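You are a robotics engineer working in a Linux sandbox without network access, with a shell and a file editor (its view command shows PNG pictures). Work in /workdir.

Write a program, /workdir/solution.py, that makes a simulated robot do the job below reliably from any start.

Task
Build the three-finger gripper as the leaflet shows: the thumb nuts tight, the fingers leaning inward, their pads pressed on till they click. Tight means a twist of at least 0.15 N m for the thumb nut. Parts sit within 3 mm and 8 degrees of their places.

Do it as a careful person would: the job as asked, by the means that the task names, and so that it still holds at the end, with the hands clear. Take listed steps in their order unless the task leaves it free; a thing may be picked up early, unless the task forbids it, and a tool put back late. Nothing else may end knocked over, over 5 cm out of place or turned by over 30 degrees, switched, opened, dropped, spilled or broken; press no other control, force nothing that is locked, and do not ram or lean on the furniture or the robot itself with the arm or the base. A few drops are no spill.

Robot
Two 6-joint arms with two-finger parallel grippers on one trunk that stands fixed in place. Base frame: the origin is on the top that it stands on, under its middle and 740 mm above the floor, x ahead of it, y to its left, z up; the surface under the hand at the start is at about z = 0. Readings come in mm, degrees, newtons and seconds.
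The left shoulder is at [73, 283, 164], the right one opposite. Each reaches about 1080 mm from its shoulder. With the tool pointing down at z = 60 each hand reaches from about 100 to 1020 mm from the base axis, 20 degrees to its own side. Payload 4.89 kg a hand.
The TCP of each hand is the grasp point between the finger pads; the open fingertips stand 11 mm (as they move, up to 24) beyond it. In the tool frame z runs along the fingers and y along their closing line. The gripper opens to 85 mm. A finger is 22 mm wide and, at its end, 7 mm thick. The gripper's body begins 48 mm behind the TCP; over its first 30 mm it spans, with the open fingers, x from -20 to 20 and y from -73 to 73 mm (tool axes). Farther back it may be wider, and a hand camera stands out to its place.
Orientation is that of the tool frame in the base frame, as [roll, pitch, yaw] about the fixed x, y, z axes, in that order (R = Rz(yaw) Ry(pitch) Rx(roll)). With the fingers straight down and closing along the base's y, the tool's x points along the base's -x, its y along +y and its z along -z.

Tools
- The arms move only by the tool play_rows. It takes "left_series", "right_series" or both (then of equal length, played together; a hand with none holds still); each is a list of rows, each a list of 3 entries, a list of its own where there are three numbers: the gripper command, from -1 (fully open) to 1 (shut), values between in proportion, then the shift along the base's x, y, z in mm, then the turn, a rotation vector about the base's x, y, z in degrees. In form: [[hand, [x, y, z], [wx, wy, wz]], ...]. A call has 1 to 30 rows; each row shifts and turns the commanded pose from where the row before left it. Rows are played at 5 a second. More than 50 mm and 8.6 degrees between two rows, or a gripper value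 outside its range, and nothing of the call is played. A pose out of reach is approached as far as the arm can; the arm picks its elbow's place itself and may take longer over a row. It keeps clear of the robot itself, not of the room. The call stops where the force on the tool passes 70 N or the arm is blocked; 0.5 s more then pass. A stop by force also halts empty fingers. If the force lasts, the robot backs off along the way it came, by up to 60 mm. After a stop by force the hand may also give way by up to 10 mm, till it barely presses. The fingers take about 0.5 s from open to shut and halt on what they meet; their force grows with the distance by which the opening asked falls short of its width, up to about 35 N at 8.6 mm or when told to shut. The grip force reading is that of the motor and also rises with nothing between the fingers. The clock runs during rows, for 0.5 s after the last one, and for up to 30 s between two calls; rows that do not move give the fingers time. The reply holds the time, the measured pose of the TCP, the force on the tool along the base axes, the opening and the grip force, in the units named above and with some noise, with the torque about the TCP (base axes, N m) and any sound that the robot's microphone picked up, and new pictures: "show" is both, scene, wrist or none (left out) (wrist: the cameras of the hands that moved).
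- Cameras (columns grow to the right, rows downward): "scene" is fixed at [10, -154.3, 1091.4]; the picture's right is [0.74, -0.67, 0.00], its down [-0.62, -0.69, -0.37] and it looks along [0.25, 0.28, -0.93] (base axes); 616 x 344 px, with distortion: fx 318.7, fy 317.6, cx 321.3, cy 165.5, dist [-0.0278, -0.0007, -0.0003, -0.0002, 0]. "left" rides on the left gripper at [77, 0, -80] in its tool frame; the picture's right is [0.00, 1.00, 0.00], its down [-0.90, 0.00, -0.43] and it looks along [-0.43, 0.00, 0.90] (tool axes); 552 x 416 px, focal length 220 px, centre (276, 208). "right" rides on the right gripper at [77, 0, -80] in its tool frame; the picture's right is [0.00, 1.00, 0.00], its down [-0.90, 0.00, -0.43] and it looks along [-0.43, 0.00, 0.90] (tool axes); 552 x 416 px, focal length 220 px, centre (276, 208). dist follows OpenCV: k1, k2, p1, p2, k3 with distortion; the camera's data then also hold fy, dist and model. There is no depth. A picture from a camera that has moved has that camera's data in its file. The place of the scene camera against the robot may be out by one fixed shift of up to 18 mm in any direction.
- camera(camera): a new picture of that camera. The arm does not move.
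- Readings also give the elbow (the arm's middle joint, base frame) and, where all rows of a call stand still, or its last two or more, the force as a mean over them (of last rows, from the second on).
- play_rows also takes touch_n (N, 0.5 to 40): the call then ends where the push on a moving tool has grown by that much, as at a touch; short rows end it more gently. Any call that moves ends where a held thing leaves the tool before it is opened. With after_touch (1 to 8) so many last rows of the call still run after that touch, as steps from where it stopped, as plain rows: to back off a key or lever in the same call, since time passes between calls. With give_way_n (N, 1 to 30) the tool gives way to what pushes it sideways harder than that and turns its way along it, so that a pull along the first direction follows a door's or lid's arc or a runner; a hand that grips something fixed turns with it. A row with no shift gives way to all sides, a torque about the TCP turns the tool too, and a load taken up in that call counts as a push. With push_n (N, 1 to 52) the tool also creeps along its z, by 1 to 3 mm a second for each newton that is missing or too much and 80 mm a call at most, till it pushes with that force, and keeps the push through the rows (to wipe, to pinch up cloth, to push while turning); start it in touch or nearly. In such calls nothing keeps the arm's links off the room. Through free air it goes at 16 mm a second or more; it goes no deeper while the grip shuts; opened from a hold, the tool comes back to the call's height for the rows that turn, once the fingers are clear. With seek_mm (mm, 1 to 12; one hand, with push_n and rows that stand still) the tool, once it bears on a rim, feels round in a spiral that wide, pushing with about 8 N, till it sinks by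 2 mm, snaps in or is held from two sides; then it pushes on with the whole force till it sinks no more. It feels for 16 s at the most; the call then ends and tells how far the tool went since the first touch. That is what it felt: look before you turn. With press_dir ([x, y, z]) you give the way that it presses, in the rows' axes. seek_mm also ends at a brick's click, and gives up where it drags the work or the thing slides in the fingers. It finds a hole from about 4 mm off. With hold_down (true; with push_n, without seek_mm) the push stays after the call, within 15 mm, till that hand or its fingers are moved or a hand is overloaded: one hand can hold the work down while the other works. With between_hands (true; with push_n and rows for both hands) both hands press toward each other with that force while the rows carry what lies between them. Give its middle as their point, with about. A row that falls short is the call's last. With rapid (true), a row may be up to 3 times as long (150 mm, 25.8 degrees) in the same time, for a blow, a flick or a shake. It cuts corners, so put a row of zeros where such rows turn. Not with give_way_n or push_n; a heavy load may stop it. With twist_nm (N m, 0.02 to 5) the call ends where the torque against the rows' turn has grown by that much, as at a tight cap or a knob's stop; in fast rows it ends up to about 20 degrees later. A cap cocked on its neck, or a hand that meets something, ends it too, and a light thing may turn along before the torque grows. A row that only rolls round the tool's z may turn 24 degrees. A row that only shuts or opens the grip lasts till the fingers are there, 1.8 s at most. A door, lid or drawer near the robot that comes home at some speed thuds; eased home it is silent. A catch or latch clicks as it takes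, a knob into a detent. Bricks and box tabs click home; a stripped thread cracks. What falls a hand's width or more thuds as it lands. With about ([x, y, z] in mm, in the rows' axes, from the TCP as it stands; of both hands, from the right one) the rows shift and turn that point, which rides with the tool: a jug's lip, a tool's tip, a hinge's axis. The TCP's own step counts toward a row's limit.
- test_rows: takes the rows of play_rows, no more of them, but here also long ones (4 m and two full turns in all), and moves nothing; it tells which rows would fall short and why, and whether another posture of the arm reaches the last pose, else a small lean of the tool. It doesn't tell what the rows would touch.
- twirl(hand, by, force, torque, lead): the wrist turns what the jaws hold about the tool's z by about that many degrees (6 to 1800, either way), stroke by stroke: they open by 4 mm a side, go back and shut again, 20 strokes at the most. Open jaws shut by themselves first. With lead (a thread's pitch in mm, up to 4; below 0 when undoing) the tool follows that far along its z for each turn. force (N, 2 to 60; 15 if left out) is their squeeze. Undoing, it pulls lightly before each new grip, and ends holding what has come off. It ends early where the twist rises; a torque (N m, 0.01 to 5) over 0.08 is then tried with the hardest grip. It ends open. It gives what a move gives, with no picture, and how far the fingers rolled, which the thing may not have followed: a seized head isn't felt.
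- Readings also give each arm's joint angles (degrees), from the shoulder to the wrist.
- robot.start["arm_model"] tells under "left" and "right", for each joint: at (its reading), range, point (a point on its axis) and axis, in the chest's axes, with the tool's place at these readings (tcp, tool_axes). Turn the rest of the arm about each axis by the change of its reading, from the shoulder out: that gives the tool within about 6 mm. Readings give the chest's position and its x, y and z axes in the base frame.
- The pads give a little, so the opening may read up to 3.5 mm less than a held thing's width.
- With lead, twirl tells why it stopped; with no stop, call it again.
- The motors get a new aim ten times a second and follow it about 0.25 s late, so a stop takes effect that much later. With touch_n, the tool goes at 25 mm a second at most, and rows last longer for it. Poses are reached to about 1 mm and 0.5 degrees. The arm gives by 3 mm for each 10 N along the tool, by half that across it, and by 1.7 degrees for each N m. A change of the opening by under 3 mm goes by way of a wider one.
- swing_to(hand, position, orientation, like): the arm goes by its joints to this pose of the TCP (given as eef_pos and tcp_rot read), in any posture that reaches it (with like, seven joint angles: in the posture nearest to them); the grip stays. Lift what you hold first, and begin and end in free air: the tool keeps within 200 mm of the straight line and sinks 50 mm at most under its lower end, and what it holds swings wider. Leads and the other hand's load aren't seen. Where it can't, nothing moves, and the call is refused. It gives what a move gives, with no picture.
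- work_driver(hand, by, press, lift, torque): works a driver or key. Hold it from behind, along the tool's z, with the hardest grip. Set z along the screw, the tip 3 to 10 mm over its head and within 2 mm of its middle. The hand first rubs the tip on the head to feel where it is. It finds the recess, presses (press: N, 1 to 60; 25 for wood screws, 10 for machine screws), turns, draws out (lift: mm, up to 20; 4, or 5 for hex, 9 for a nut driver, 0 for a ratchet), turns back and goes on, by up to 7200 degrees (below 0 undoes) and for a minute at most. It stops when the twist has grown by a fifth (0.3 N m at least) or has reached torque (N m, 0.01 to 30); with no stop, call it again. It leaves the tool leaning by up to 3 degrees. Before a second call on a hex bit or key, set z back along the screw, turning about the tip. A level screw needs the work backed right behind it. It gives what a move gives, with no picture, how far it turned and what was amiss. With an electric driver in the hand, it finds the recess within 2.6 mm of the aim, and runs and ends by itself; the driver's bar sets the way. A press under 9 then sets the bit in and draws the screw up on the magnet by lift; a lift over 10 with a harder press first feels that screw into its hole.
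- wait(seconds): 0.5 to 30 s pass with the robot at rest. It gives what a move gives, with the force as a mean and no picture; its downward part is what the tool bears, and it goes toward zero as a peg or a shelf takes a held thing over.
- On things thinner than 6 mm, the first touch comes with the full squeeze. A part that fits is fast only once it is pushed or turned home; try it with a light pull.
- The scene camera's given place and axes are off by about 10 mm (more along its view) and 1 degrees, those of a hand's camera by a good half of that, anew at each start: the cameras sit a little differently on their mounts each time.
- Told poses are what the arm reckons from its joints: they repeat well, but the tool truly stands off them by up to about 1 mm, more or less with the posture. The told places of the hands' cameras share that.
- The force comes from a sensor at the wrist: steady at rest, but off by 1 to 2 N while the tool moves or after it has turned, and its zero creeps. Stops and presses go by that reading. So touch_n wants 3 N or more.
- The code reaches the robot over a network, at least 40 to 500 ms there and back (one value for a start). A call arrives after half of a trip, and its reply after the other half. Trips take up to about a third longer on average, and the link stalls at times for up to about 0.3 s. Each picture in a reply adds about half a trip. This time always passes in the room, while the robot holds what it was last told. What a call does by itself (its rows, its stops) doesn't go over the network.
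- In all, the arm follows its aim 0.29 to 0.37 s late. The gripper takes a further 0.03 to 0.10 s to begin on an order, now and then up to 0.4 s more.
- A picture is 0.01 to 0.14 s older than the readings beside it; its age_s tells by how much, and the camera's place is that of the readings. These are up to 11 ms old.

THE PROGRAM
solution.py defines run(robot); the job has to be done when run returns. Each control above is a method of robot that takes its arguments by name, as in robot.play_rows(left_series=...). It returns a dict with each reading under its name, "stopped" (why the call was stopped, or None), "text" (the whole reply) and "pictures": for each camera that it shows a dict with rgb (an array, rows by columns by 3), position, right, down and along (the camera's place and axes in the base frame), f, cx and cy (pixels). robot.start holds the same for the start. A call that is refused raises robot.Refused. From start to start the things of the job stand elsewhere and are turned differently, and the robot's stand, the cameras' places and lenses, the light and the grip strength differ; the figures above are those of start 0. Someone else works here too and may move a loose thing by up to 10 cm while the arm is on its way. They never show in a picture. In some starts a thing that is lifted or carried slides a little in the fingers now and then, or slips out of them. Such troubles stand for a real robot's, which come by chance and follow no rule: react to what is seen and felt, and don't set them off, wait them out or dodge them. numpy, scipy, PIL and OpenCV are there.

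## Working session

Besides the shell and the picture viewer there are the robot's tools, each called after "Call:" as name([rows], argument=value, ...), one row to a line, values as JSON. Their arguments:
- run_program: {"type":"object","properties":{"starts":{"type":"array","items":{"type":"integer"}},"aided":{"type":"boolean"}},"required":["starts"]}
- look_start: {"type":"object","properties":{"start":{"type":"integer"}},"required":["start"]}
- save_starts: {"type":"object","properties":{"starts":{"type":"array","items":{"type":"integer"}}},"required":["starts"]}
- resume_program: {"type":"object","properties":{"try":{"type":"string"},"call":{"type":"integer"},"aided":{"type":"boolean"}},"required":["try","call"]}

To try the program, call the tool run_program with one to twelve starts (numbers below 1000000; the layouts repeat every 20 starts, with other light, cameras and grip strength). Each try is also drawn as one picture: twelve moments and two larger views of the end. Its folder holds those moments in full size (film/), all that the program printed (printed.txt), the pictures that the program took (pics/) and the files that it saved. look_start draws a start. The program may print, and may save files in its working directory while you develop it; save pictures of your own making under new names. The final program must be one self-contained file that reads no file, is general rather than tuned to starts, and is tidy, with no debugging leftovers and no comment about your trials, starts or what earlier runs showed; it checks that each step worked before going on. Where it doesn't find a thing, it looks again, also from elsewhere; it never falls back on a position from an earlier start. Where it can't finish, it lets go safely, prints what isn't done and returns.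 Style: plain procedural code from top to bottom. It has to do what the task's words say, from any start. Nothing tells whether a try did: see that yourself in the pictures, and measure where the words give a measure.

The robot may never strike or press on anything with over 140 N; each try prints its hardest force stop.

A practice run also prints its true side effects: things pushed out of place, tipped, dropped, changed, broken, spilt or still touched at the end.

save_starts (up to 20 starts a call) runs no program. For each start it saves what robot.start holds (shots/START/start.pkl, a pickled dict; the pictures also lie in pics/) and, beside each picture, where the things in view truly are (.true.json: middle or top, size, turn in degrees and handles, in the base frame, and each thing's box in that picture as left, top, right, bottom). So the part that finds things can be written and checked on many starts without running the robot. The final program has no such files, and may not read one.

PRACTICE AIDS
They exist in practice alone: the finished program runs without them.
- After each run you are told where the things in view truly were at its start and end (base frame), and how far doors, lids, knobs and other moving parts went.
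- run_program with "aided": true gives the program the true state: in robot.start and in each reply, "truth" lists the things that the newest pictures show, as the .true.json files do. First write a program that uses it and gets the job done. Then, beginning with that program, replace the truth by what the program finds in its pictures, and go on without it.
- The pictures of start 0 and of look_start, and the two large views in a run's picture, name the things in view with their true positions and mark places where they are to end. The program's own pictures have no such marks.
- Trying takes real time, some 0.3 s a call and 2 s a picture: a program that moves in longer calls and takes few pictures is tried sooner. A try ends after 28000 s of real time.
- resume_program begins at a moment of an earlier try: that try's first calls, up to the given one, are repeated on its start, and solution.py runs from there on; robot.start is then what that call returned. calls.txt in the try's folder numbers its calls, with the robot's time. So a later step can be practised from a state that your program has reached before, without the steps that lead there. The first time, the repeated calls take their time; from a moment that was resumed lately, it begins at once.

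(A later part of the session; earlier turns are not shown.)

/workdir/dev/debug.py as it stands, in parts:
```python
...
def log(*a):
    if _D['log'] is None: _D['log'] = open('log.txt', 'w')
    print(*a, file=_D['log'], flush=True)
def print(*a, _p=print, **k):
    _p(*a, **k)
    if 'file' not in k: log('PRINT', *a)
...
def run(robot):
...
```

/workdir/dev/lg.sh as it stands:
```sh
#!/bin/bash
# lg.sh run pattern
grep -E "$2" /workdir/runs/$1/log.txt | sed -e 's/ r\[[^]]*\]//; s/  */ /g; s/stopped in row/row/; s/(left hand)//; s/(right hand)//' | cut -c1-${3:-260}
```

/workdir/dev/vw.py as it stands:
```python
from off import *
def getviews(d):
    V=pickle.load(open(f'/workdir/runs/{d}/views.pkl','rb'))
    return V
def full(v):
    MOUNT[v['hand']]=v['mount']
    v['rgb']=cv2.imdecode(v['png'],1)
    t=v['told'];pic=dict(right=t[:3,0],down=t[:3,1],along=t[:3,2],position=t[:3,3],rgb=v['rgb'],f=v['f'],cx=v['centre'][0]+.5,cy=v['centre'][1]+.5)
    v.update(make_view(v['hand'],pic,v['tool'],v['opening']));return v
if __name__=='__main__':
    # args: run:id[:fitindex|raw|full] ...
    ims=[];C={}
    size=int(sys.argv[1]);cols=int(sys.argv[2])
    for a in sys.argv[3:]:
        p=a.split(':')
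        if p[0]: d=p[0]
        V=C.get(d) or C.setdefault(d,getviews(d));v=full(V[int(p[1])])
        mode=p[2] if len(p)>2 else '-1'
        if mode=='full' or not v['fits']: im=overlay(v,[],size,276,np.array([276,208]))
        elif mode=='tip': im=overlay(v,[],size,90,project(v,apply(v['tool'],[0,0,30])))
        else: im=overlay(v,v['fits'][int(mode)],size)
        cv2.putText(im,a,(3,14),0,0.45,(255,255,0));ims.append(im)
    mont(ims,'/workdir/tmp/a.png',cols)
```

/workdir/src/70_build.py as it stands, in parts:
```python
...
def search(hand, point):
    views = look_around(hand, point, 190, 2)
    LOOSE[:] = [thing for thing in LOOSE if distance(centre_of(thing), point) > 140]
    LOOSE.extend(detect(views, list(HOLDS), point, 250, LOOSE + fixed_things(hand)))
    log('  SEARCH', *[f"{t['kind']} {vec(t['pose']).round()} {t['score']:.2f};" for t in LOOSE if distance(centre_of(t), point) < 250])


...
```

```bash
cd /workdir; dev/lg.sh 019_start11 '.' 200 | sed -n '/1liner/,$p' | grep -vE '^ (finger|jaw|nut|pad|plate|cone|piston|liner) |follow_housing|^left|^right' | sed -E 's/ T\[[^]]*\]//; s/ t=[0-9.]*//' | cut -c1-150 | head -52 | tail -40
```

```text
 confirm liner 1 [ 1.28 -1.12 0. 0. 0. -0. ] 0.75
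 #88 play left 2 p[253.7, 366.0, 80.0] F[0.2, -0.5, 0.5] w60.5 f0.1
 #89 play left 3 {'touch_n': 6} p[240.1, 365.5, 31.7] F[0.3, 0.4, 0.0] w60.5 f0.0
 #90 pic 17 left
 confirm liner 2 [-0.19 0.09 0. 0. 0. -0.01] 0.79
 #91 play left 2 p[240.7, 366.6, 30.7] F[0.2, -0.4, -0.2] w60.5 f0.1
 #92 play left 2 p[240.9, 367.0, 30.7] F[0.5, 0.7, 0.2] w43.2 f22.3
 #93 play left 5 p[259.1, 366.9, 98.7] F[-0.2, 0.0, -1.7] w43.2 f22.3
 #94 play left 2 p[259.1, 366.9, 98.7] F[-0.4, -0.1, -1.4] w43.2 f23.0
 #97 play left 12 p[389.4, 81.8, 97.9] F[-0.5, 0.9, -1.8] w43.2 f22.8
 #98 play left 3 p[374.3, 90.9, 50.4] F[-0.6, 0.7, -1.3] w43.2 f22.4
 #99 play left 16 {'touch_n': 3} p[374.4, 90.8, 30.7] F[0.3, 0.3, 0.0] w43.2 f22.1 row 12 : TOUCH
 #100 play left 2 p[374.4, 90.8, 30.7] F[0.2, 0.1, -0.4] w59.5 f0.1
 #101 play left 4 p[389.9, 81.8, 100.2] F[0.2, -0.1, -0.7] w59.5 f0.1
 JOB liner left True [375. 90. 0. 0. 0. -30.] [455.99 -46.32 -0.63 0. 0. ]
 #105 play left 5 p[374.6, 90.1, 112.3] F[0.1, 0.3, 1.0] w85.2 f0.0
 #106 pic 18 left
 confirm liner 1 [ 0.03 0.12 0. 0. 0. -0. ] 0.81
 #107 play left 2 p[375.2, 89.9, 92.5] F[0.2, 0.6, 0.4] w59.2 f0.0
 #108 play left 3 {'touch_n': 6} p[374.9, 89.8, 42.0] F[-0.2, -0.4, 0.3] w59.2 f0.0
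 #109 pic 19 left
 confirm liner 2 [-0. -0.11 0. 0. 0. -0. ] 0.8
 #110 play left 2 p[374.5, 90.0, 42.2] F[0.0, -0.6, -0.1] w43.2 f22.8
 #111 play left 5 p[374.4, 89.9, 112.3] F[0.3, -0.3, -1.6] w43.2 f22.3
 #113 play left 7 p[259.6, 10.0, 134.0] F[0.1, 0.4, -1.6] w43.2 f22.4
 #114 pic 20 left
 fit held_pose liner 1 [20] [ 0.62 -0.05 0.03 0. -1.57 -0.03] 0.84
 fit held_pose liner 1 [20] [ 0.81 -0.08 -0. 0. -0. -0. ] 0.73
 #115 play left 2 p[260.1, 9.9, 106.3] F[-0.6, 0.2, -0.9] w43.2 f23.1
 #116 pic 21 left
 fit held_pose liner 1 [21] [ 0.12 -0.42 0.54 0. -1.61 0.09] 0.84
 fit held_pose liner 1 [21] [ 0.32 -0.41 0. 0. -0. -0. ] 0.7
 #117 play left 2 p[260.1, 9.7, 98.0] F[0.0, 0.1, -0.5] w43.2 f23.0
 #118 play left 4 p[261.0, 10.8, 95.9] F[-0.1, -0.1, -1.4] w43.2 f22.9
 #119 play left 4 p[260.2, 9.8, 97.9] F[0.0, 0.6, -1.3] w43.2 f22.8
 #120 play left 4 p[260.3, 9.5, 98.1] F[-0.3, 0.1, -1.2] w43.2 f23.4
 #121 play left 4 p[261.1, 10.9, 96.4] F[0.0, 0.3, -0.9] w43.2 f22.3
 #122 play left 4 p[260.4, 10.0, 97.2] F[-0.2, 0.3, -1.5] w43.2 f22.5
 #123 play left 10 {'touch_n': 4} p[260.5, 9.7, 82.0] F[0.2, -0.4, 0.7] w43.2 f22.9 row 9 : TOUCH
 INSERT liner [-0.16 -0.41 -6.3 -0. -0.3 -0.35]
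```

```bash
cd /workdir; cat > dev/ls.sh <<'E'
#!/bin/bash
# ls.sh run from to pattern width : compact log section
sed -n "/$2/,/$3/p" /workdir/runs/$1/log.txt | grep -E "${4:-.}" | sed -E 's/ r\[[^]]*\]//; s/ T\[[^]]*\]//; s/ t=[0-9.]*//; s/ +/ /g; s/stopped in row/row/; s/\((left|right) hand\)//; s/play //; s/, /,/g; s/-0\. /0. /g' | cut -c1-${5:-150}
E
chmod +x dev/ls.sh; dev/ls.sh 019_start11 '#124 ' 'PRINT' 'seek|pic|SEEK|SEAT|JOB|INSERT|#12[5-9]|touch_n' 230; cd dev; python3 vw.py 320 5 019_start11:22:full :23:full :24:tip :26:tip :27:full
```

```text
 #124 left 2 {'push_n': 10,'seek_mm': 2.5} p[258.1,9.3,77.4] F[5.8,-2.9,6.0] w42.8 f22.2 the left tool went since the first touch: [-2.4,-0.7,-4.5]
 SEEK liner [ 1.44 -2.24 -1.7 0. -0.5 0.85]
 #125 left 2 p[258.1,9.3,77.4] F[0.7,-0.2,0.1] w50.5 f0.0
 #126 left 5 p[255.5,11.8,144.5] F[0.6,-0.4,0.0] w50.5 f0.0
 #127 pic 22 left
 SEATED liner 1.6 0.5
 JOB piston left True [433.38 194.13 0. 0. 0. 0. ] [436.19 -31.16 13.4 0. 0. ]
 #132 pic 23 left
 #134 left 3 {'touch_n': 6} p[435.1,194.1,61.0] F[-0.2,0.6,0.1] w26.0 f0.0
 #135 pic 24 left
 #140 pic 25 left
 #142 pic 26 left
 #144 left 22 {'touch_n': 4} p[258.3,8.0,118.1] F[-0.2,0.1,1.0] w9.5 f22.6 row 3 : TOUCH
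 INSERT piston [ -0.43 -0.52 -44.9 0.4 0. 0.17]
 #145 left 2 {'push_n': 10,'seek_mm': 2.5} p[257.2,7.2,66.9] F[-0.3,-1.0,1.0] w9.5 f22.8 the left tool went since the first touch: [-0.5,-1.0,-51.0] row 2 : it sank and bears again,or is held from two sides
 SEEK piston [-0.1 -1.84 6.3 -5. -0.5 -0.06]
 #148 pic 27 left
 SEATED piston 0.11 0.35
 #161 pic 28 left
 #165 pic 29 left
 SEATED piston 0.69 0.3
 #179 pic 30 left
 #183 pic 31 left
 SEATED piston 1.53 0.2
```

View /workdir/tmp/a.png

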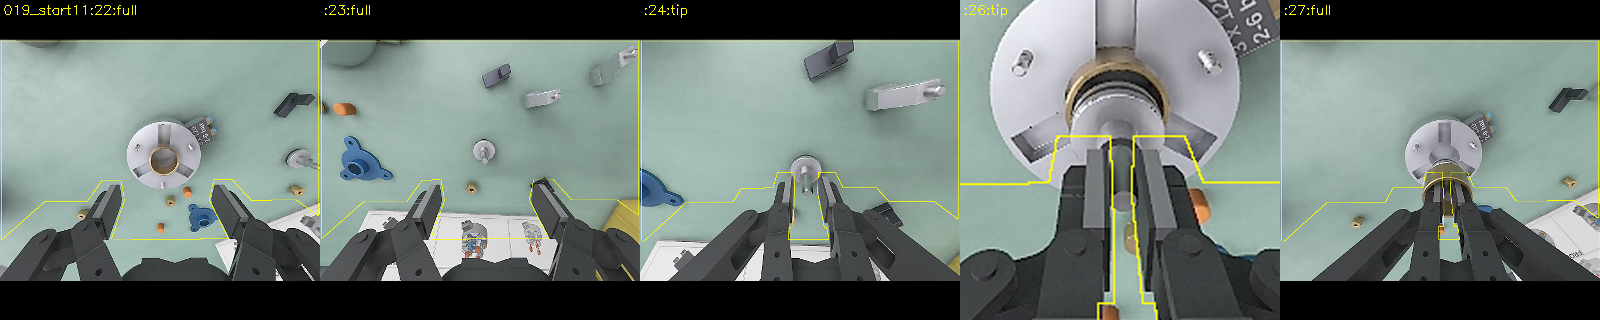

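```bash
cd /workdir; dev/ls.sh 019_start10 '7plate' 'PRINT' 'seek|held_pose|SEEK|SEAT|JOB|INSERT|confirm|follow' 170 | head -24;  dev/ls.sh 019_start10 '7plate' '8nut' 'SEEK|INSERT' | tail -3; for s in 5 9; do dev/ls.sh 019_start$s '7plate' '8nut' 'INSERT|SEEK|PRINT' | awk '{printf "%s;", $0}' | sed -E 's/plate //g; s/Trying again: the//g' | cut -c1-900; echo; done; grep -h 'INSERT plate' runs/019_start{0,1,2,4,6,8,18}/log.txt
```

```text
 JOB plate right False [ 289.96 -400.08 0. 0. 0. 81.81] [278.75 -3.75 -5.94 1.55 14.92]
 confirm plate 1 [ 1.88 -0.48 0. 0. 0. -0.53] 0.87
 confirm plate 2 [ 0.08 -0.05 0. 0. 0. 0.18] 0.85
 JOB plate left True [370. 30. 0. 0. 0. 150.] [498.01 -51.55 6.06 0. 0. ]
 confirm plate 1 [ 1.1 1.79 0. 0. 0. -0.3 ] 0.86
 confirm plate 2 [-0.62 0.04 0. 0. 0. 0.09] 0.82
 fit held_pose plate 1 [55] [-0.86 -0.28 1.26 0. -0.7 1.33] 0.56
 fit held_pose plate 1 [55] [-0.58 -0.31 0. 0. 0. 1.12] 0.57
 fit follow_housing housing 7 [55] [ 0.1 -0.2 0. 0. 0. -0.06] 0.81
 fit held_pose plate 1 [56] [-0.31 -0.33 1.17 0. -0.43 2. ] 0.59
 fit held_pose plate 1 [56] [ 0.09 -0.37 0. 0. 0. 2.21] 0.58
 fit follow_housing housing 7 [56] [-0.14 0.18 0. 0. 0. -0.08] 0.82
 INSERT plate [ -0.35 -0.41 -16.9 0.1 0.1 0.33]
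 #324 left 2 {'push_n': 10,'seek_mm': 2.5} p[233.2,58.7,97.4] F[-0.4,-2.7,5.7] w27.7 f22.9 the left tool went since the first touch: [-2.7,0.1,-2.4]
 SEEK plate [ 2.39 -1.41 -14.3 0. -0.2 0.53]
 fit held_pose plate 1 [57] [-0.24 -0.09 -1.34 0. 0.01 1.92] 0.58
 fit held_pose plate 1 [57] [-0.89 0. 0. 0. 0. 1.51] 0.54
 fit follow_housing housing 7 [57] [ 0.25 0.16 0. 0. 0. -0.01] 0.83
 INSERT plate [ 0.21 0.47 -14.3 0. -0.2 -0.19]
 #335 left 2 {'push_n': 10,'seek_mm': 2.5} p[236.6,60.4,97.4] F[-0.2,3.1,8.7] w27.7 f22.8 the left tool went since the first touch: [1.4,0.6,0.0]
 SEEK plate [ -0.73 1.72 -14.3 0. -0.1 0.71]
 fit held_pose plate 1 [58] [-0.48 -0.09 -1.46 0. 0.17 1.42] 0.58
 fit held_pose plate 1 [58] [-1.49 0.02 0. 0. 0. 1.64] 0.53
 fit follow_housing housing 7 [58] [ 0.04 -0.09 0. 0. 0. 0.04] 0.83
 SEEK plate [ -1.93 -1.02 -15. 0. -0.1 -0.58]
 INSERT plate [ -0.08 -0.27 -14.5 0.1 0.2 0.16]
 SEEK plate [ 1.16 -3.01 2.1 0. 0. 0.16]
PRINT  right hand did not get to its aim (row 1 : the held thing left the tool; the commanded pose is now the measured one).;PRINT  slid in the fingers.; INSERT [ -0.2 -0.23 -17.1 0.1 -0.2 -0.22]; SEEK [ 1.22 -1.17 -15.3 0. -0.3 0.68];PRINT  slid in the fingers.;PRINT  slid in the fingers.; INSERT [ 0.45 0.39 -16.9 -0.2 0.2 0.21]; SEEK [ -1.05 2.21 -15.3 -0.1 0.1 0.91]; INSERT [ 0.12 0.24 -15.3 -0.1 0.1 -0.18]; SEEK [ -1.07 1.32 -14.5 -0.1 0. 0.32]; INSERT [ -0.03 0.36 -14.8 -0.1 0. 0.19]; SEEK [ -0.85 2.42 -14.4 0. 0.1 0.79]; INSERT [ 0.19 -0.43 -14.7 0. 0.1 0.09]; SEEK [ -0.48 0.91 -14.8 0. 0. 0.79]; INSERT [ 0.08 -0.09 -14.5 0. 0. -0.15]; SEEK [ -1.54 1.47 -14.7 0. 0.1 -0.55]; INSERT [ 0.24 0.88 -14.8 0.1 0. -0.05]; SEEK [ 0.99 1.17 -14.7 0. 0. 1.15];PRINT  would not go in.; INSERT [ 0.3 -0.38 -17. 0.1 0. -0.28]; SEEK [ 2.1 -0.45 -15.5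 0. 0.1 0.92];PRINT  slid in the fingers.; INSERT 

 INSERT [ -0.05 -0.05 -17.1 0.2 0.3 0.19]; SEEK [ -1.05 0.62 -16.1 0.1 0.2 0.59]; INSERT [ -0.12 -0.09 -16.4 -0.3 0. -0.24]; SEEK [ -1.44 1.24 -15.1 0.1 -0.1 0.66]; INSERT [ 0.06 -0.04 -15.2 0.1 0. 0.22]; SEEK [ -1.17 -1.65 -14.9 0.1 -0.1 1.22]; INSERT [ -0.21 0.2 -14.9 0. -0.1 -0.16]; SEEK [ -1.26 -1.62 -15. 0. -0.1 0.44]; INSERT [ -0.03 -0.2 -14.9 0. -0.1 0.07]; SEEK [ -0.86 -2.03 -14.9 0. -0.1 1.07]; INSERT [ -0.35 0.05 -14.9 -0.1 0.2 -0.23]; SEEK [ -0.85 -1.27 -14.9 0. 0. 0.97];PRINT  would not go in.; INSERT [ -0.03 0.54 -12. -0.2 -0.1 -0.11]; SEEK [ 1.38 -1.93 0. -0.1 -0.6 -0.02];

    INSERT plate [  0.19   0.55 -11.7   -0.1    0.2   -0.06]
    INSERT plate [ -0.15   0.22 -11.9    0.3   -0.    -0.09]
    INSERT plate [ -0.27  -0.16 -11.6    0.4   -0.1   -0.1 ]
    INSERT plate [-0.15 -0.11  0.    0.2  -0.3   0.05]
    INSERT plate [  0.26  -0.4  -12.1    0.    -0.2    0.15]
    INSERT plate [ -0.01   0.26 -17.2   -0.3    0.    -0.07]
    INSERT plate [ -0.53   0.27 -15.6    0.     0.     0.05]
    INSERT plate [ -0.36  -0.21 -13.9    0.     0.     0.08]
    INSERT plate [-0.08 -0.19 -0.3  -0.1   0.1  -0.06]
    INSERT plate [-0.17  0.02  0.2   0.1  -0.2   0.12]
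```

```bash
cd /workdir/dev; ./ls.sh 019_start9 7plate 8nut 'held_pose|confirm|JOB' | head -12; ./ls.sh 019_start5 7plate 8nut 'held_pose|confirm|JOB|PRINT' | head -20;  python3 vw.py 520 3 019_start10:56:1 :57:1 :56:2
```

```text
 JOB plate right True [145.03 -25.48 0. 0. 0. 92.85] [403.82 77.82 4.27 0. 0. ]
 confirm plate 1 [ 0. -1.02 0. 0. 0. 0.13] 0.84
 confirm plate 2 [0.65 0.08 0. 0. 0. 0.05] 0.81
 fit held_pose plate 1 [56] [-0.92 1.05 2.21 0. -1.24 -1.38] 0.46
 fit held_pose plate 1 [56] [ 0.17 0.73 0. 0. 0. -0.96] 0.42
 fit held_pose plate 1 [57] [-1.24 1.18 1.68 0. -0.46 -0.89] 0.44
 fit held_pose plate 1 [57] [-0.24 1.15 0. 0. 0. -0.89] 0.44
 fit held_pose plate 1 [58] [-1.16 0.71 1.69 0. -1.38 -0.51] 0.42
 fit held_pose plate 1 [58] [-0.27 0.98 0. 0. 0. -1.6 ] 0.44
 fit held_pose plate 1 [59] [-0.7 1.27 -0.76 0. -0.44 -1.79] 0.46
 fit held_pose plate 1 [59] [-1.45 1.03 0. 0. 0. -1.6 ] 0.43
 fit held_pose plate 1 [60] [-0.65 1.07 -0.79 0. -0.28 -1.61] 0.46
 JOB plate right True [ 404.5 -332.69 0. 0. 0. 102.46] [355.31 14.24 -9.8 0. 0. ]
 confirm plate 1 [ 0.43 -0.2 0. 0. 0. 0.12] 0.85
 confirm plate 2 [-0.57 -0.34 0. 0. 0. 0. ] 0.78
PRINT Trying again: the right hand did not get to its aim (row 1 : the held thing left the tool; the commanded pose is now the measured one).
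 JOB plate right True [ 403.64 -326.48 0. 0. 0. 109.56] [356.06 15.24 26.25 0. 0. ]
 confirm plate 1 [-0.18 0.13 0. 0. 0. -0.12] 0.83
 confirm plate 2 [-0.24 -0.96 0. 0. 0. -0.26] 0.77
 fit held_pose plate 1 [81] [-1.11 0.88 1.52 0. -0.95 -1.97] 0.43
 fit held_pose plate 1 [81] [-0.32 0.58 0. 0. 0. -1.28] 0.4
 fit held_pose plate 1 [82] [-0.72 0.28 1.31 0. -0.74 -1.78] 0.41
 fit held_pose plate 1 [82] [-0.02 0.42 0. 0. 0. -1.77] 0.4
PRINT Trying again: the plate slid in the fingers.
 JOB plate right True [345. -65. 0. 0. 0. 180.] [455.26 51.26 55.73 0. 0. ]
 confirm plate 1 [ 0.04 -1.11 0. 0. 0. -7.44] 0.86
 confirm plate 2 [-0.21 -0.69 0. 0. 0. -0.41] 0.76
 fit held_pose plate 1 [85] [-2.54 -0.36 1.9 0. -1.26 4.61] 0.48
 fit held_pose plate 1 [85] [-1.58 -0.01 0. 0. 0. 4.37] 0.43
 fit held_pose plate 1 [86] [-2. -0.4 0.16 0. 0.18 -1.51] 0.42
 fit held_pose plate 1 [86] [-1.92 -0.41 0. 0. 0. -1.55] 0.42
 fit held_pose plate 1 [87] [-1.98 -0.56 -1.63 0. 0.79 -1.34] 0.39
```

View /workdir/tmp/a.png

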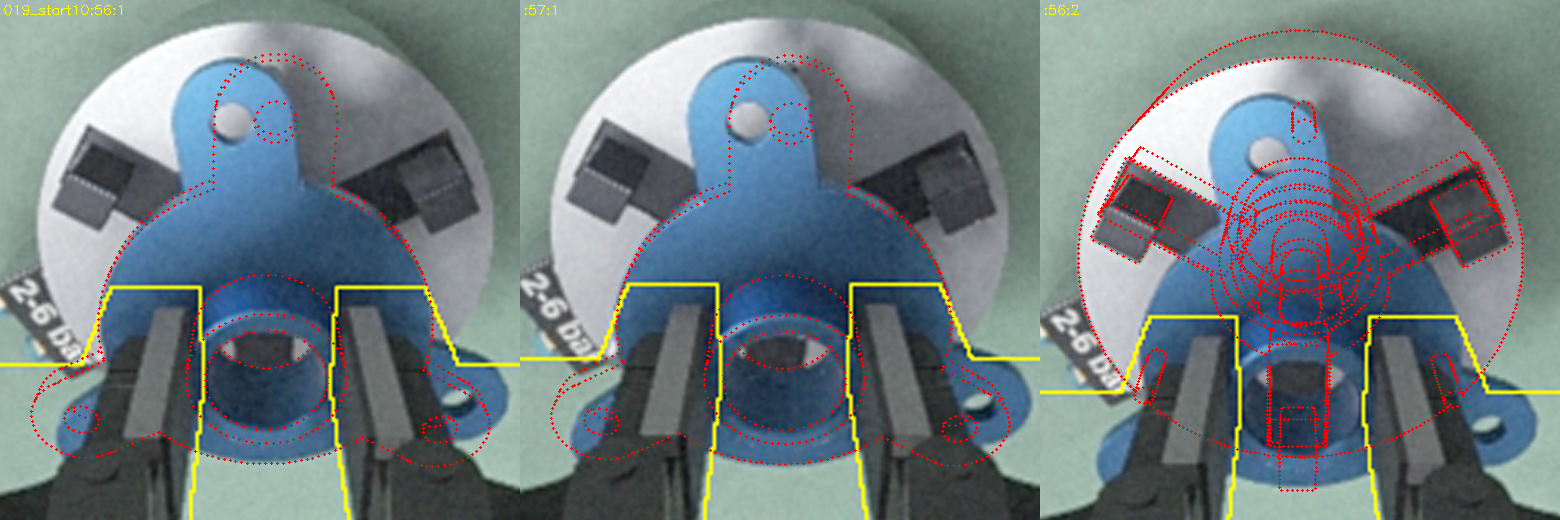

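```bash
cd /workdir/dev; cat > sl.py <<'E'
import sys,re,glob,subprocess
args=[]
for d in sorted(glob.glob(f'/workdir/runs/{sys.argv[1]}_*')):
    L=open(d+'/log.txt').read().split('\n')
    for i,l in enumerate(L):
        if 'slid in' in l and 'plate' not in l:
            f=[x for x in L[:i] if 'held_pose' in x][-2:]
            v=re.search(r'\[(\d+)\]',f[0]).group(1);print(d[-11:],*[re.sub(' +',' ',x[18:]) for x in f]);args.append(f"{d.split('/')[-1]}:{v}:1")
subprocess.run(['python3','vw.py','300','5']+args)
E
python3 sl.py 019
```

```text
019_start10 piston 1 [25] [ 0.02 -0.05 -2.36 0. -3.82 0.08] 0.62 piston 1 [25] [-2.46 -0.37 -0. 0. 0. -0. ] 0.55
019_start18 liner 1 [37] [ 4.8 0.49 -6.02 -0. -1.04 -0.03] 0.34 liner 1 [37] [-0.36 -0.69 0. 0. 0. 0. ] 0.27
/019_start2 finger 1 [89] [ 2.7 -0.35 -1.4 -0. -1.03 0.02] 0.77 finger 1 [89] [ 2.12 -0.75 0. 0. -0. 0. ] 0.7
/019_start4 nut 1 [85] [-1.17 -0.11 -3.03 -0. 1.28 0.01] 0.85 nut 1 [85] [-3.49 -0.19 -0. 0. 0. -0. ] 0.73
/019_start4 nut 1 [88] [ 0.79 -0.11 2.07 -0. 2.16 0.01] 0.84 nut 1 [88] [ 2.16 -0.2 0. -0. -0. -0. ] 0.72
/019_start4 pad 1 [132] [-1.85 -0.16 0.03 -0. -3.85 -0.01] 0.78 pad 1 [132] [-2.16 -0.03 -0. 0. 0. 0. ] 0.62
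/019_start5 jaw 1 [69] [-3.44 0.02 1.2 0. 1.08 0.19] 0.79 jaw 1 [69] [-2.43 0.01 0. -0. -0. 0. ] 0.71
/019_start5 finger 1 [154] [ 1.87 -0.03 -0.32 0. -0.71 0.12] 0.64 finger 1 [154] [ 2.04 -0. 0. 0. -0. 0. ] 0.6
/019_start5 finger 1 [164] [ 2.66 -0.23 -1.88 0. -1.39 -0.21] 0.67 finger 1 [164] [ 2.2 -0.26 0. -0. 0. 0. ] 0.53
/019_start5 pad 1 [176] [-3.69 0.73 1.95 -0. -3.17 -0.07] 0.82 pad 1 [176] [-2.21 0.17 -0. 0. -0. 0. ] 0.46
```

View /workdir/tmp/a.png

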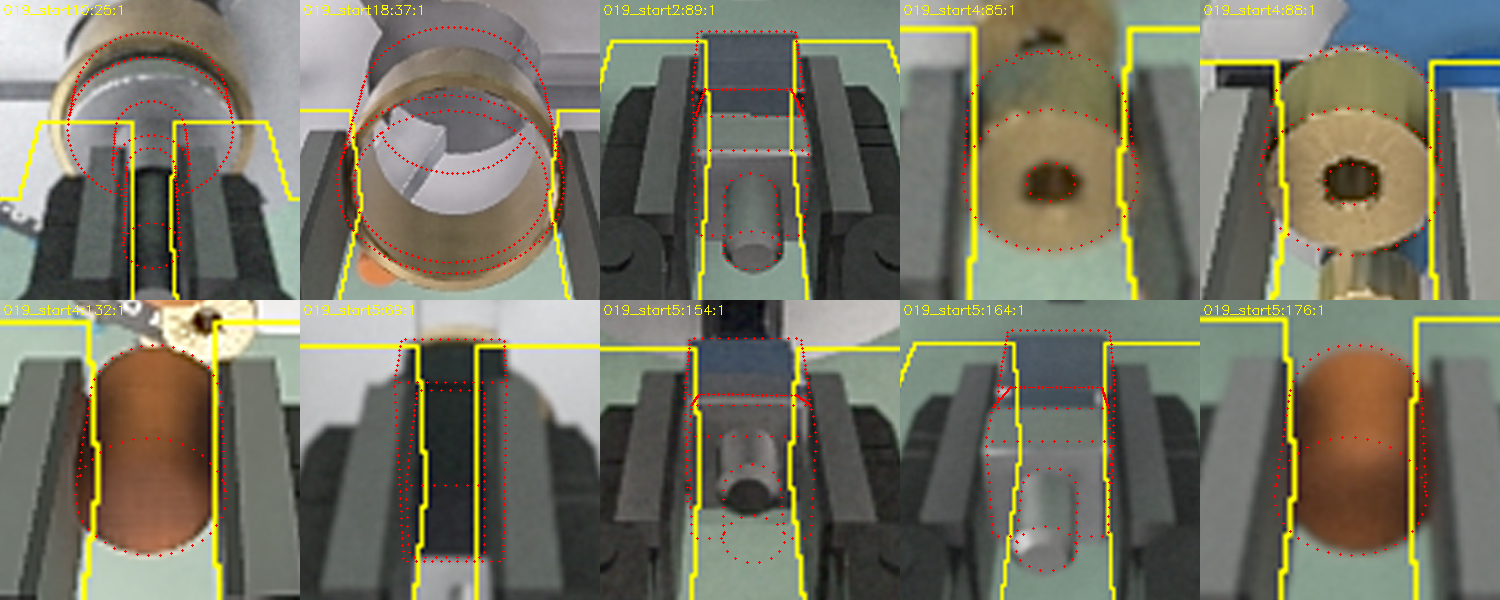

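```bash
cd /workdir/dev; cat > st.py <<'E'
import sys,re,glob
def nums(l): return [float(x) for x in re.findall(r'\[([^\]]*)\]',l)[-1].split()]
for d in sys.argv[1:]:
    L=open(f'/workdir/runs/{d}/log.txt').read().split('\n');o='\n'+d;n=0
    for i,l in enumerate(L):
        if 'JOB' in l: o+=' | '+l.split()[1][:3]+l.split()[2][0].upper()+('' if 'True' in l else '~');n=0
        elif 'held_pose' in l:
            n+=1;v=nums(l)
            if n==1 and (abs(v[0])>1.5 or abs(v[2])>2 or abs(v[4])>4): o+=f" ({v[0]:.1f},{v[2]:.1f},{v[4]:.0f})"
            if n==2: o+=f" {v[0]:.1f}"
        elif 'INSERT' in l: o+=f" i{nums(l)[2]:.0f}"
        elif 'SEEK' in l: v=nums(l);o+=f" s{v[2]:.0f}"+(f"@{v[0]:.0f},{v[1]:.0f}" if v[2]>-2.5 else '')
        elif 'left the tool' in l and 'PRINT' not in l: o+=" DROP"+str([round(float(x)) for x in re.search(r'p\[([^\]]*)',l).group(1).split(',')])
        elif 'PRINT' in l and 'left the' not in l: o+=' !'+l.split()[-1][:-1]
    print(o.replace('i-0','i0').replace('s-0','s0'))
E
python3 st.py 019_start{0,4,5,18,1,2,9} | sed -E 's/( i-1[3-7] s-1[3-7])+/ X/g; s/( \| fin.~ !was)+/ |fin~was*/g'
```

```text
019_start0 | linL 0.4 i-6 s1@0,1 | pisL -0.7 i0 | conL~ | conL 0.1 i0 | jawL (-0.9,2.9,2) 1.2 i-2 | jawL~ | jawL (-1.8,2.8,0) -0.6 i-11 s0@2,-0 | jawL (-1.8,4.0,4) -0.1 i0 | plaR DROP[289, -58, 178] | plaR (-1.6,0.4,-0) -1.4 i-12 s0@0,1 | nutR 0.6 i0 | nutR 0.1 i0 | nutR -0.0 i0 | finL -0.8 i0 | finL~ DROP[251, 155, 140] | finR -0.6 i-13 s0@-2,1 |fin~was* !reach) |fin~was* !pa

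019_start4 | linL DROP[329, -75, 134] | linR~ !reach) | linL 0.1 i0 | pisL DROP[442, 308, 132] | pisL (2.0,-2.4,-5) -0.5 i0 | conL DROP[405, 135, 108] | conL -0.5 i0 | jawL 0.2 i-2 | jawL (0.9,0.6,-5) 0.3 i-13 s-1@1,0 | jawL~ | jawL -0.9 i0 | plaR -0.4 i0 | nutL 0.3 i0 | nutR~ | nutL 0.0 i0 | nutR (-1.9,1.6,1) -0.6 i-8 s-8 !fingers | nutL (0.8,2.1,2) 2.2 !fingers | nutL 0.0 i0 | finL~ | finL (2.0,2.2,5) 0.8 i-3 s-2 | finL 0.3 i-13 s0@-0,-0 | finL -0.6 i-12 s0@-0,-0 | padR (-1.9,0.5,-4) -1.6 i-6 | padR~ | padL -0.8 !reach) !reach) | padL -0.6 !reach) !reach) | padL -0.8 !reach) !reach) | padL (-1.9,0.0,-4) -2.2 !fingers DROP[329, 45, 102] | padR~ !reach) | padR (-2.8,2.7,-3) -0.5 i0 | padL (-2.0,1.7,-1) -0.9 !reach) !reach) | padL (-2.6,1.9,4) -0.8 !reach) !reach) | padL -0.3 !reach) !reach) | padL (-3.1,2.0,2) -1.3 !reach) !reach) | padL (-1.6,0.9,-2) -0.8 !reach) !reach) | padL !fingers !pa

019_start5 | linR 0.1 i1 | pisL -0.1 i0 | conL 0.6 i0 | jawL (-2.5,1.8,2) -1.4 i0 | jawL~ | jawL -0.7 i-11 s0@0,-2 | jawR~ | jawR (-3.4,1.2,1) -2.4 !fingers | jawR (-2.8,3.1,2) -0.3 i-3 s-1@-2,1 | plaR DROP[404, -332, 102] | plaR -0.3 !fingers | plaR (-2.5,1.9,-1) -1.6 X !fingers | plaR (-2.9,2.1,-1) -1.6 !fingers | plaR 0.2 X !in | plaR (-2.0,1.0,0) -1.3 X !fingers | plaR (-2.5,2.1,-1) -0.8 X !fingers | plaR 0.9 X !in | plaR (-2.7,0.7,1) -2.1 !fingers | plaL 0.1 i-12 s1@-0,-1 | nutR 0.6 i-5 s2@-0,4 | nutR (-2.1,1.2,1) -1.1 i0 | nutR -0.3 i0 | finL~ | finR 0.3 i0 | finL (-0.5,-2.7,-2) -0.9 i-17 s-4 !fingers | finR 1.6 i-11 s0@1,0 | finL~ | finR (2.7,-1.9,-1) 2.2 !fingers DROP[334, -62, 100] | finR (2.2,-1.8,-2) 1.9 i-12 s0@1,1 | padR (-3.7,1.9,-3) -2.2 !fingers | padR (-1.1,3.0,-3) 1.7 i-9 i-8 i0 | padR~ | padR (-2.9,2.3,-2) -1.1 i1 | padR (-3.1,2.6,-3) -0.6 i1

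019_start18 | linL 0.7 i-18 s-10 !fingers | linR DROP[319, -14, 111] | linR 0.3 i-6 s2@0,-2 | pisR DROP[426, -13, 132] | pisR 0.3 i0 | conL 0.4 i0 | jawL 0.3 i0 | jawL -0.0 i0 | jawL~ | jawL -0.9 i0 | plaR -1.1 i0 | nutR -0.7 i0 | nutR -1.2 i0 | nutR~ | nutL 0.3 i0 | finL -0.8 i-12 s0@1,-1 | finL DROP[450, 141, 99] | finL 0.1 i0 |fin~was* | finR !was |fin~was* !pa

019_start1 | linL 0.5 i0 | pisL 0.2 i0 | conR 0.0 i0 | jawL~ | jawR -0.5 i0 | jawL 0.2 i0 | jawL -0.2 i0 | plaR -0.1 i-12 s0@-2,0 | nutR -0.3 i0 | nutR -0.1 i0 | nutR~ | nutR !was | nutR -0.0 i0 | finL -0.4 i0 | finL 0.9 i0 | finL~ !reach) | finR 0.3 i0 | padR -1.1 i1 | padR~ | padR -0.7 i0 | padR -0.3 i-7 i0

019_start2 | linL -0.1 i0 | pisL (0.7,-1.5,-5) -1.2 i0 | conL (1.5,-1.7,2) 0.7 i0 | jawL 0.6 i-11 s0@1,-1 | jawR 0.8 i-10 s1@-1,-1 | jawL -0.2 i-11 s0@-1,-1 | plaR -0.1 i-12 s0@-1,-0 | nutR 0.6 i0 | nutR~ | nutL 0.1 i0 | nutR 0.0 i0 | finL~ | finR (2.7,-1.4,-1) 2.1 !fingers | finL (1.3,-2.1,-1) 0.1 i-12 s0@-1,-0 | finL (0.9,-2.6,-1) -0.8 i0 | finL (1.0,-2.2,-2) 0.2 i0 | padR -0.3 i1 | padR~ | padL -0.1 i-8 i-9 i0 | padR (-1.5,1.6,-3) 0.0 i-9 i0

019_start9 | linL~ !reach) | linR 0.2 i0 | pisR 1.1 i0 | conL (1.6,-1.6,2) 0.1 i0 | jawL !was | jawL -0.1 i0 | jawL -1.1 i0 | jawL -0.5 i0 | plaR (-0.9,2.2,-1) 0.2 X !in | plaR 0.1 i-12 s0@1,-2 | nutR (-2.2,1.6,-1) -0.9 i0 | nutR -0.1 i0 | nutR -0.6 i0 | finL 0.5 i0 | finL 0.1 i0 |fin~was* | finL~ | finL (1.5,-2.6,-2) 0.1 i0 | padR (-2.6,0.6,5) -0.2 i-9 i-8 i-8 i-9 i0 | padR (-2.6,3.5,1) 1.0 i0 | padR (-3.0,1.3,8) -1.2 i-8 i-8 i-7 i-8 i-7 i-8 i-8 i1
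```

```bash
cd /workdir; for s in 4 1 9; do grep -B2 -m4 'PRINT.*out of reach' runs/019_start$s/log.txt | grep -v -E '^--|PRINT' | sed -E 's/ T\[[^]]*\]//; s/ t=[0-9.]*//; s/ +/ /g; s/out of reach, approached as far as the arm can//' | cut -c1-250; echo; done;  dev/ls.sh 019_start8 16pad PRINT 'test|JOB' | head -3
```

```text
 #121 play right 4 p[329.7, 116.6, 63.3] r[179.9, -60.1, -90.2] F[0.3, -0.5, -0.5] w59.6 f0.1
 #122 play right 26 p[330.1, 116.5, 333.4] r[-180.0, -59.8, -90.0] F[0.2, -0.2, -1.0] w59.6 f0.1 right hand : row 7 (row 7: joint 3 at its end (1 is at the shoulder); short by 37.0 mm and 0.0 degrees)
 fit take_aim finger 1 [120, 121] [-0.11 0.28 0. 0.39 -0.46 0.45] 0.7
 #832 play left 2 p[316.8, -84.3, 150.0] r[-179.8, 0.3, 168.8] F[1.6, 2.0, 12.2] w16.8 f42.0
 #833 play left 2 p[315.2, -83.4, 173.6] r[-179.9, 0.0, 168.8] F[-0.1, 1.8, -1.8] w16.8 f41.9
 fit take_aim finger 1 [124, 125] [-0.39 -0.1 0. 0.23 1.19 -0.02] 0.73
 #857 play left 2 p[318.2, -85.8, 149.8] r[179.9, 0.3, 139.0] F[0.9, 0.8, 13.3] w16.8 f41.9

 #609 play left 4 p[357.3, -153.1, 80.8] r[179.9, -45.2, 120.3] F[-0.1, 0.3, -0.3] w34.4 f0.0
 #610 play left 27 p[357.5, -153.1, 280.9] r[179.9, -44.9, 120.3] F[0.4, 0.1, -0.3] w34.4 f0.0 left hand : row 5 (row 5: joint 3 at its end (1 is at the shoulder); short by 7.0 mm and 0.0 degrees)

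 #90 play left 4 p[329.2, -177.8, 94.4] r[-179.7, -29.8, 119.9] F[0.1, 0.0, -0.9] w60.0 f0.1
 #91 play left 29 p[329.0, -177.3, 363.3] r[-179.7, -29.7, 119.9] F[0.1, 0.0, -0.9] w60.0 f0.1 left hand : row 7 (row 7: joint 3 at its end (1 is at the shoulder); short by 7.0 mm and 0.0 degrees)
```

```bash
cd /workdir; for s in 0 18 9; do grep -B8 'PRINT.*finger is not' runs/019_start$s/log.txt | grep -E 'JOB|pic|confirm' | sed -E 's/ +/ /g' | head -8 | cut -c1-120; echo; done
```

```text
 #664 pic 106 right
 #667 pic 107 right
 JOB finger left False [ 262.44 51.81 -0. -0. -0. -167.44] [416.38 -63.04 -33.03 0. 0. ]
 #673 pic 108 left
 confirm finger 1 [-0.42 3.3 0. 0. 0. -9.27] 0.47
 #720 pic 119 right
 #723 pic 120 right
 JOB finger left False [ 262.39 51.81 -0. -0. -0. -167. ] [416.47 -63.05 147.42 0. 0. ]

 JOB finger right False [ 239.72 -119.63 -0. 0. 0. -40.09] [348.63 57.47 -75.13 0. 0. ]
 #731 pic 114 right
 confirm finger 1 [-6.48 -0.17 0. 0. 0. -2.58] 0.16
 #778 pic 125 right
 #781 pic 126 right
 JOB finger right True [ 632.15 -631.1 0. 0. 0. 139.17] [609.95 -20.25 -7.99 0. 0. ]
 #786 pic 127 right
 confirm finger 1 [1.64 3.72 0. 0. 0. 6.99] 0.26

 JOB finger left False [ 524.77 121. 0. -0. -0. -171.16] [501.19 -38.19 31.63 7.87 -12.77]
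 #632 pic 93 left
 confirm finger 1 [-3.5 0.22 0. 0. 0. 0.68] 0.48
 #640 pic 94 left
 #643 pic 95 left
 JOB finger left False [ 524.99 120.97 0. -0. -0. -170.6 ] [436.08 -48.84 40.48 29.21 -34.23]
 #648 pic 96 left
 confirm finger 1 [-0.05 0.31 0. 0. 0. 0.91] 0.19
```

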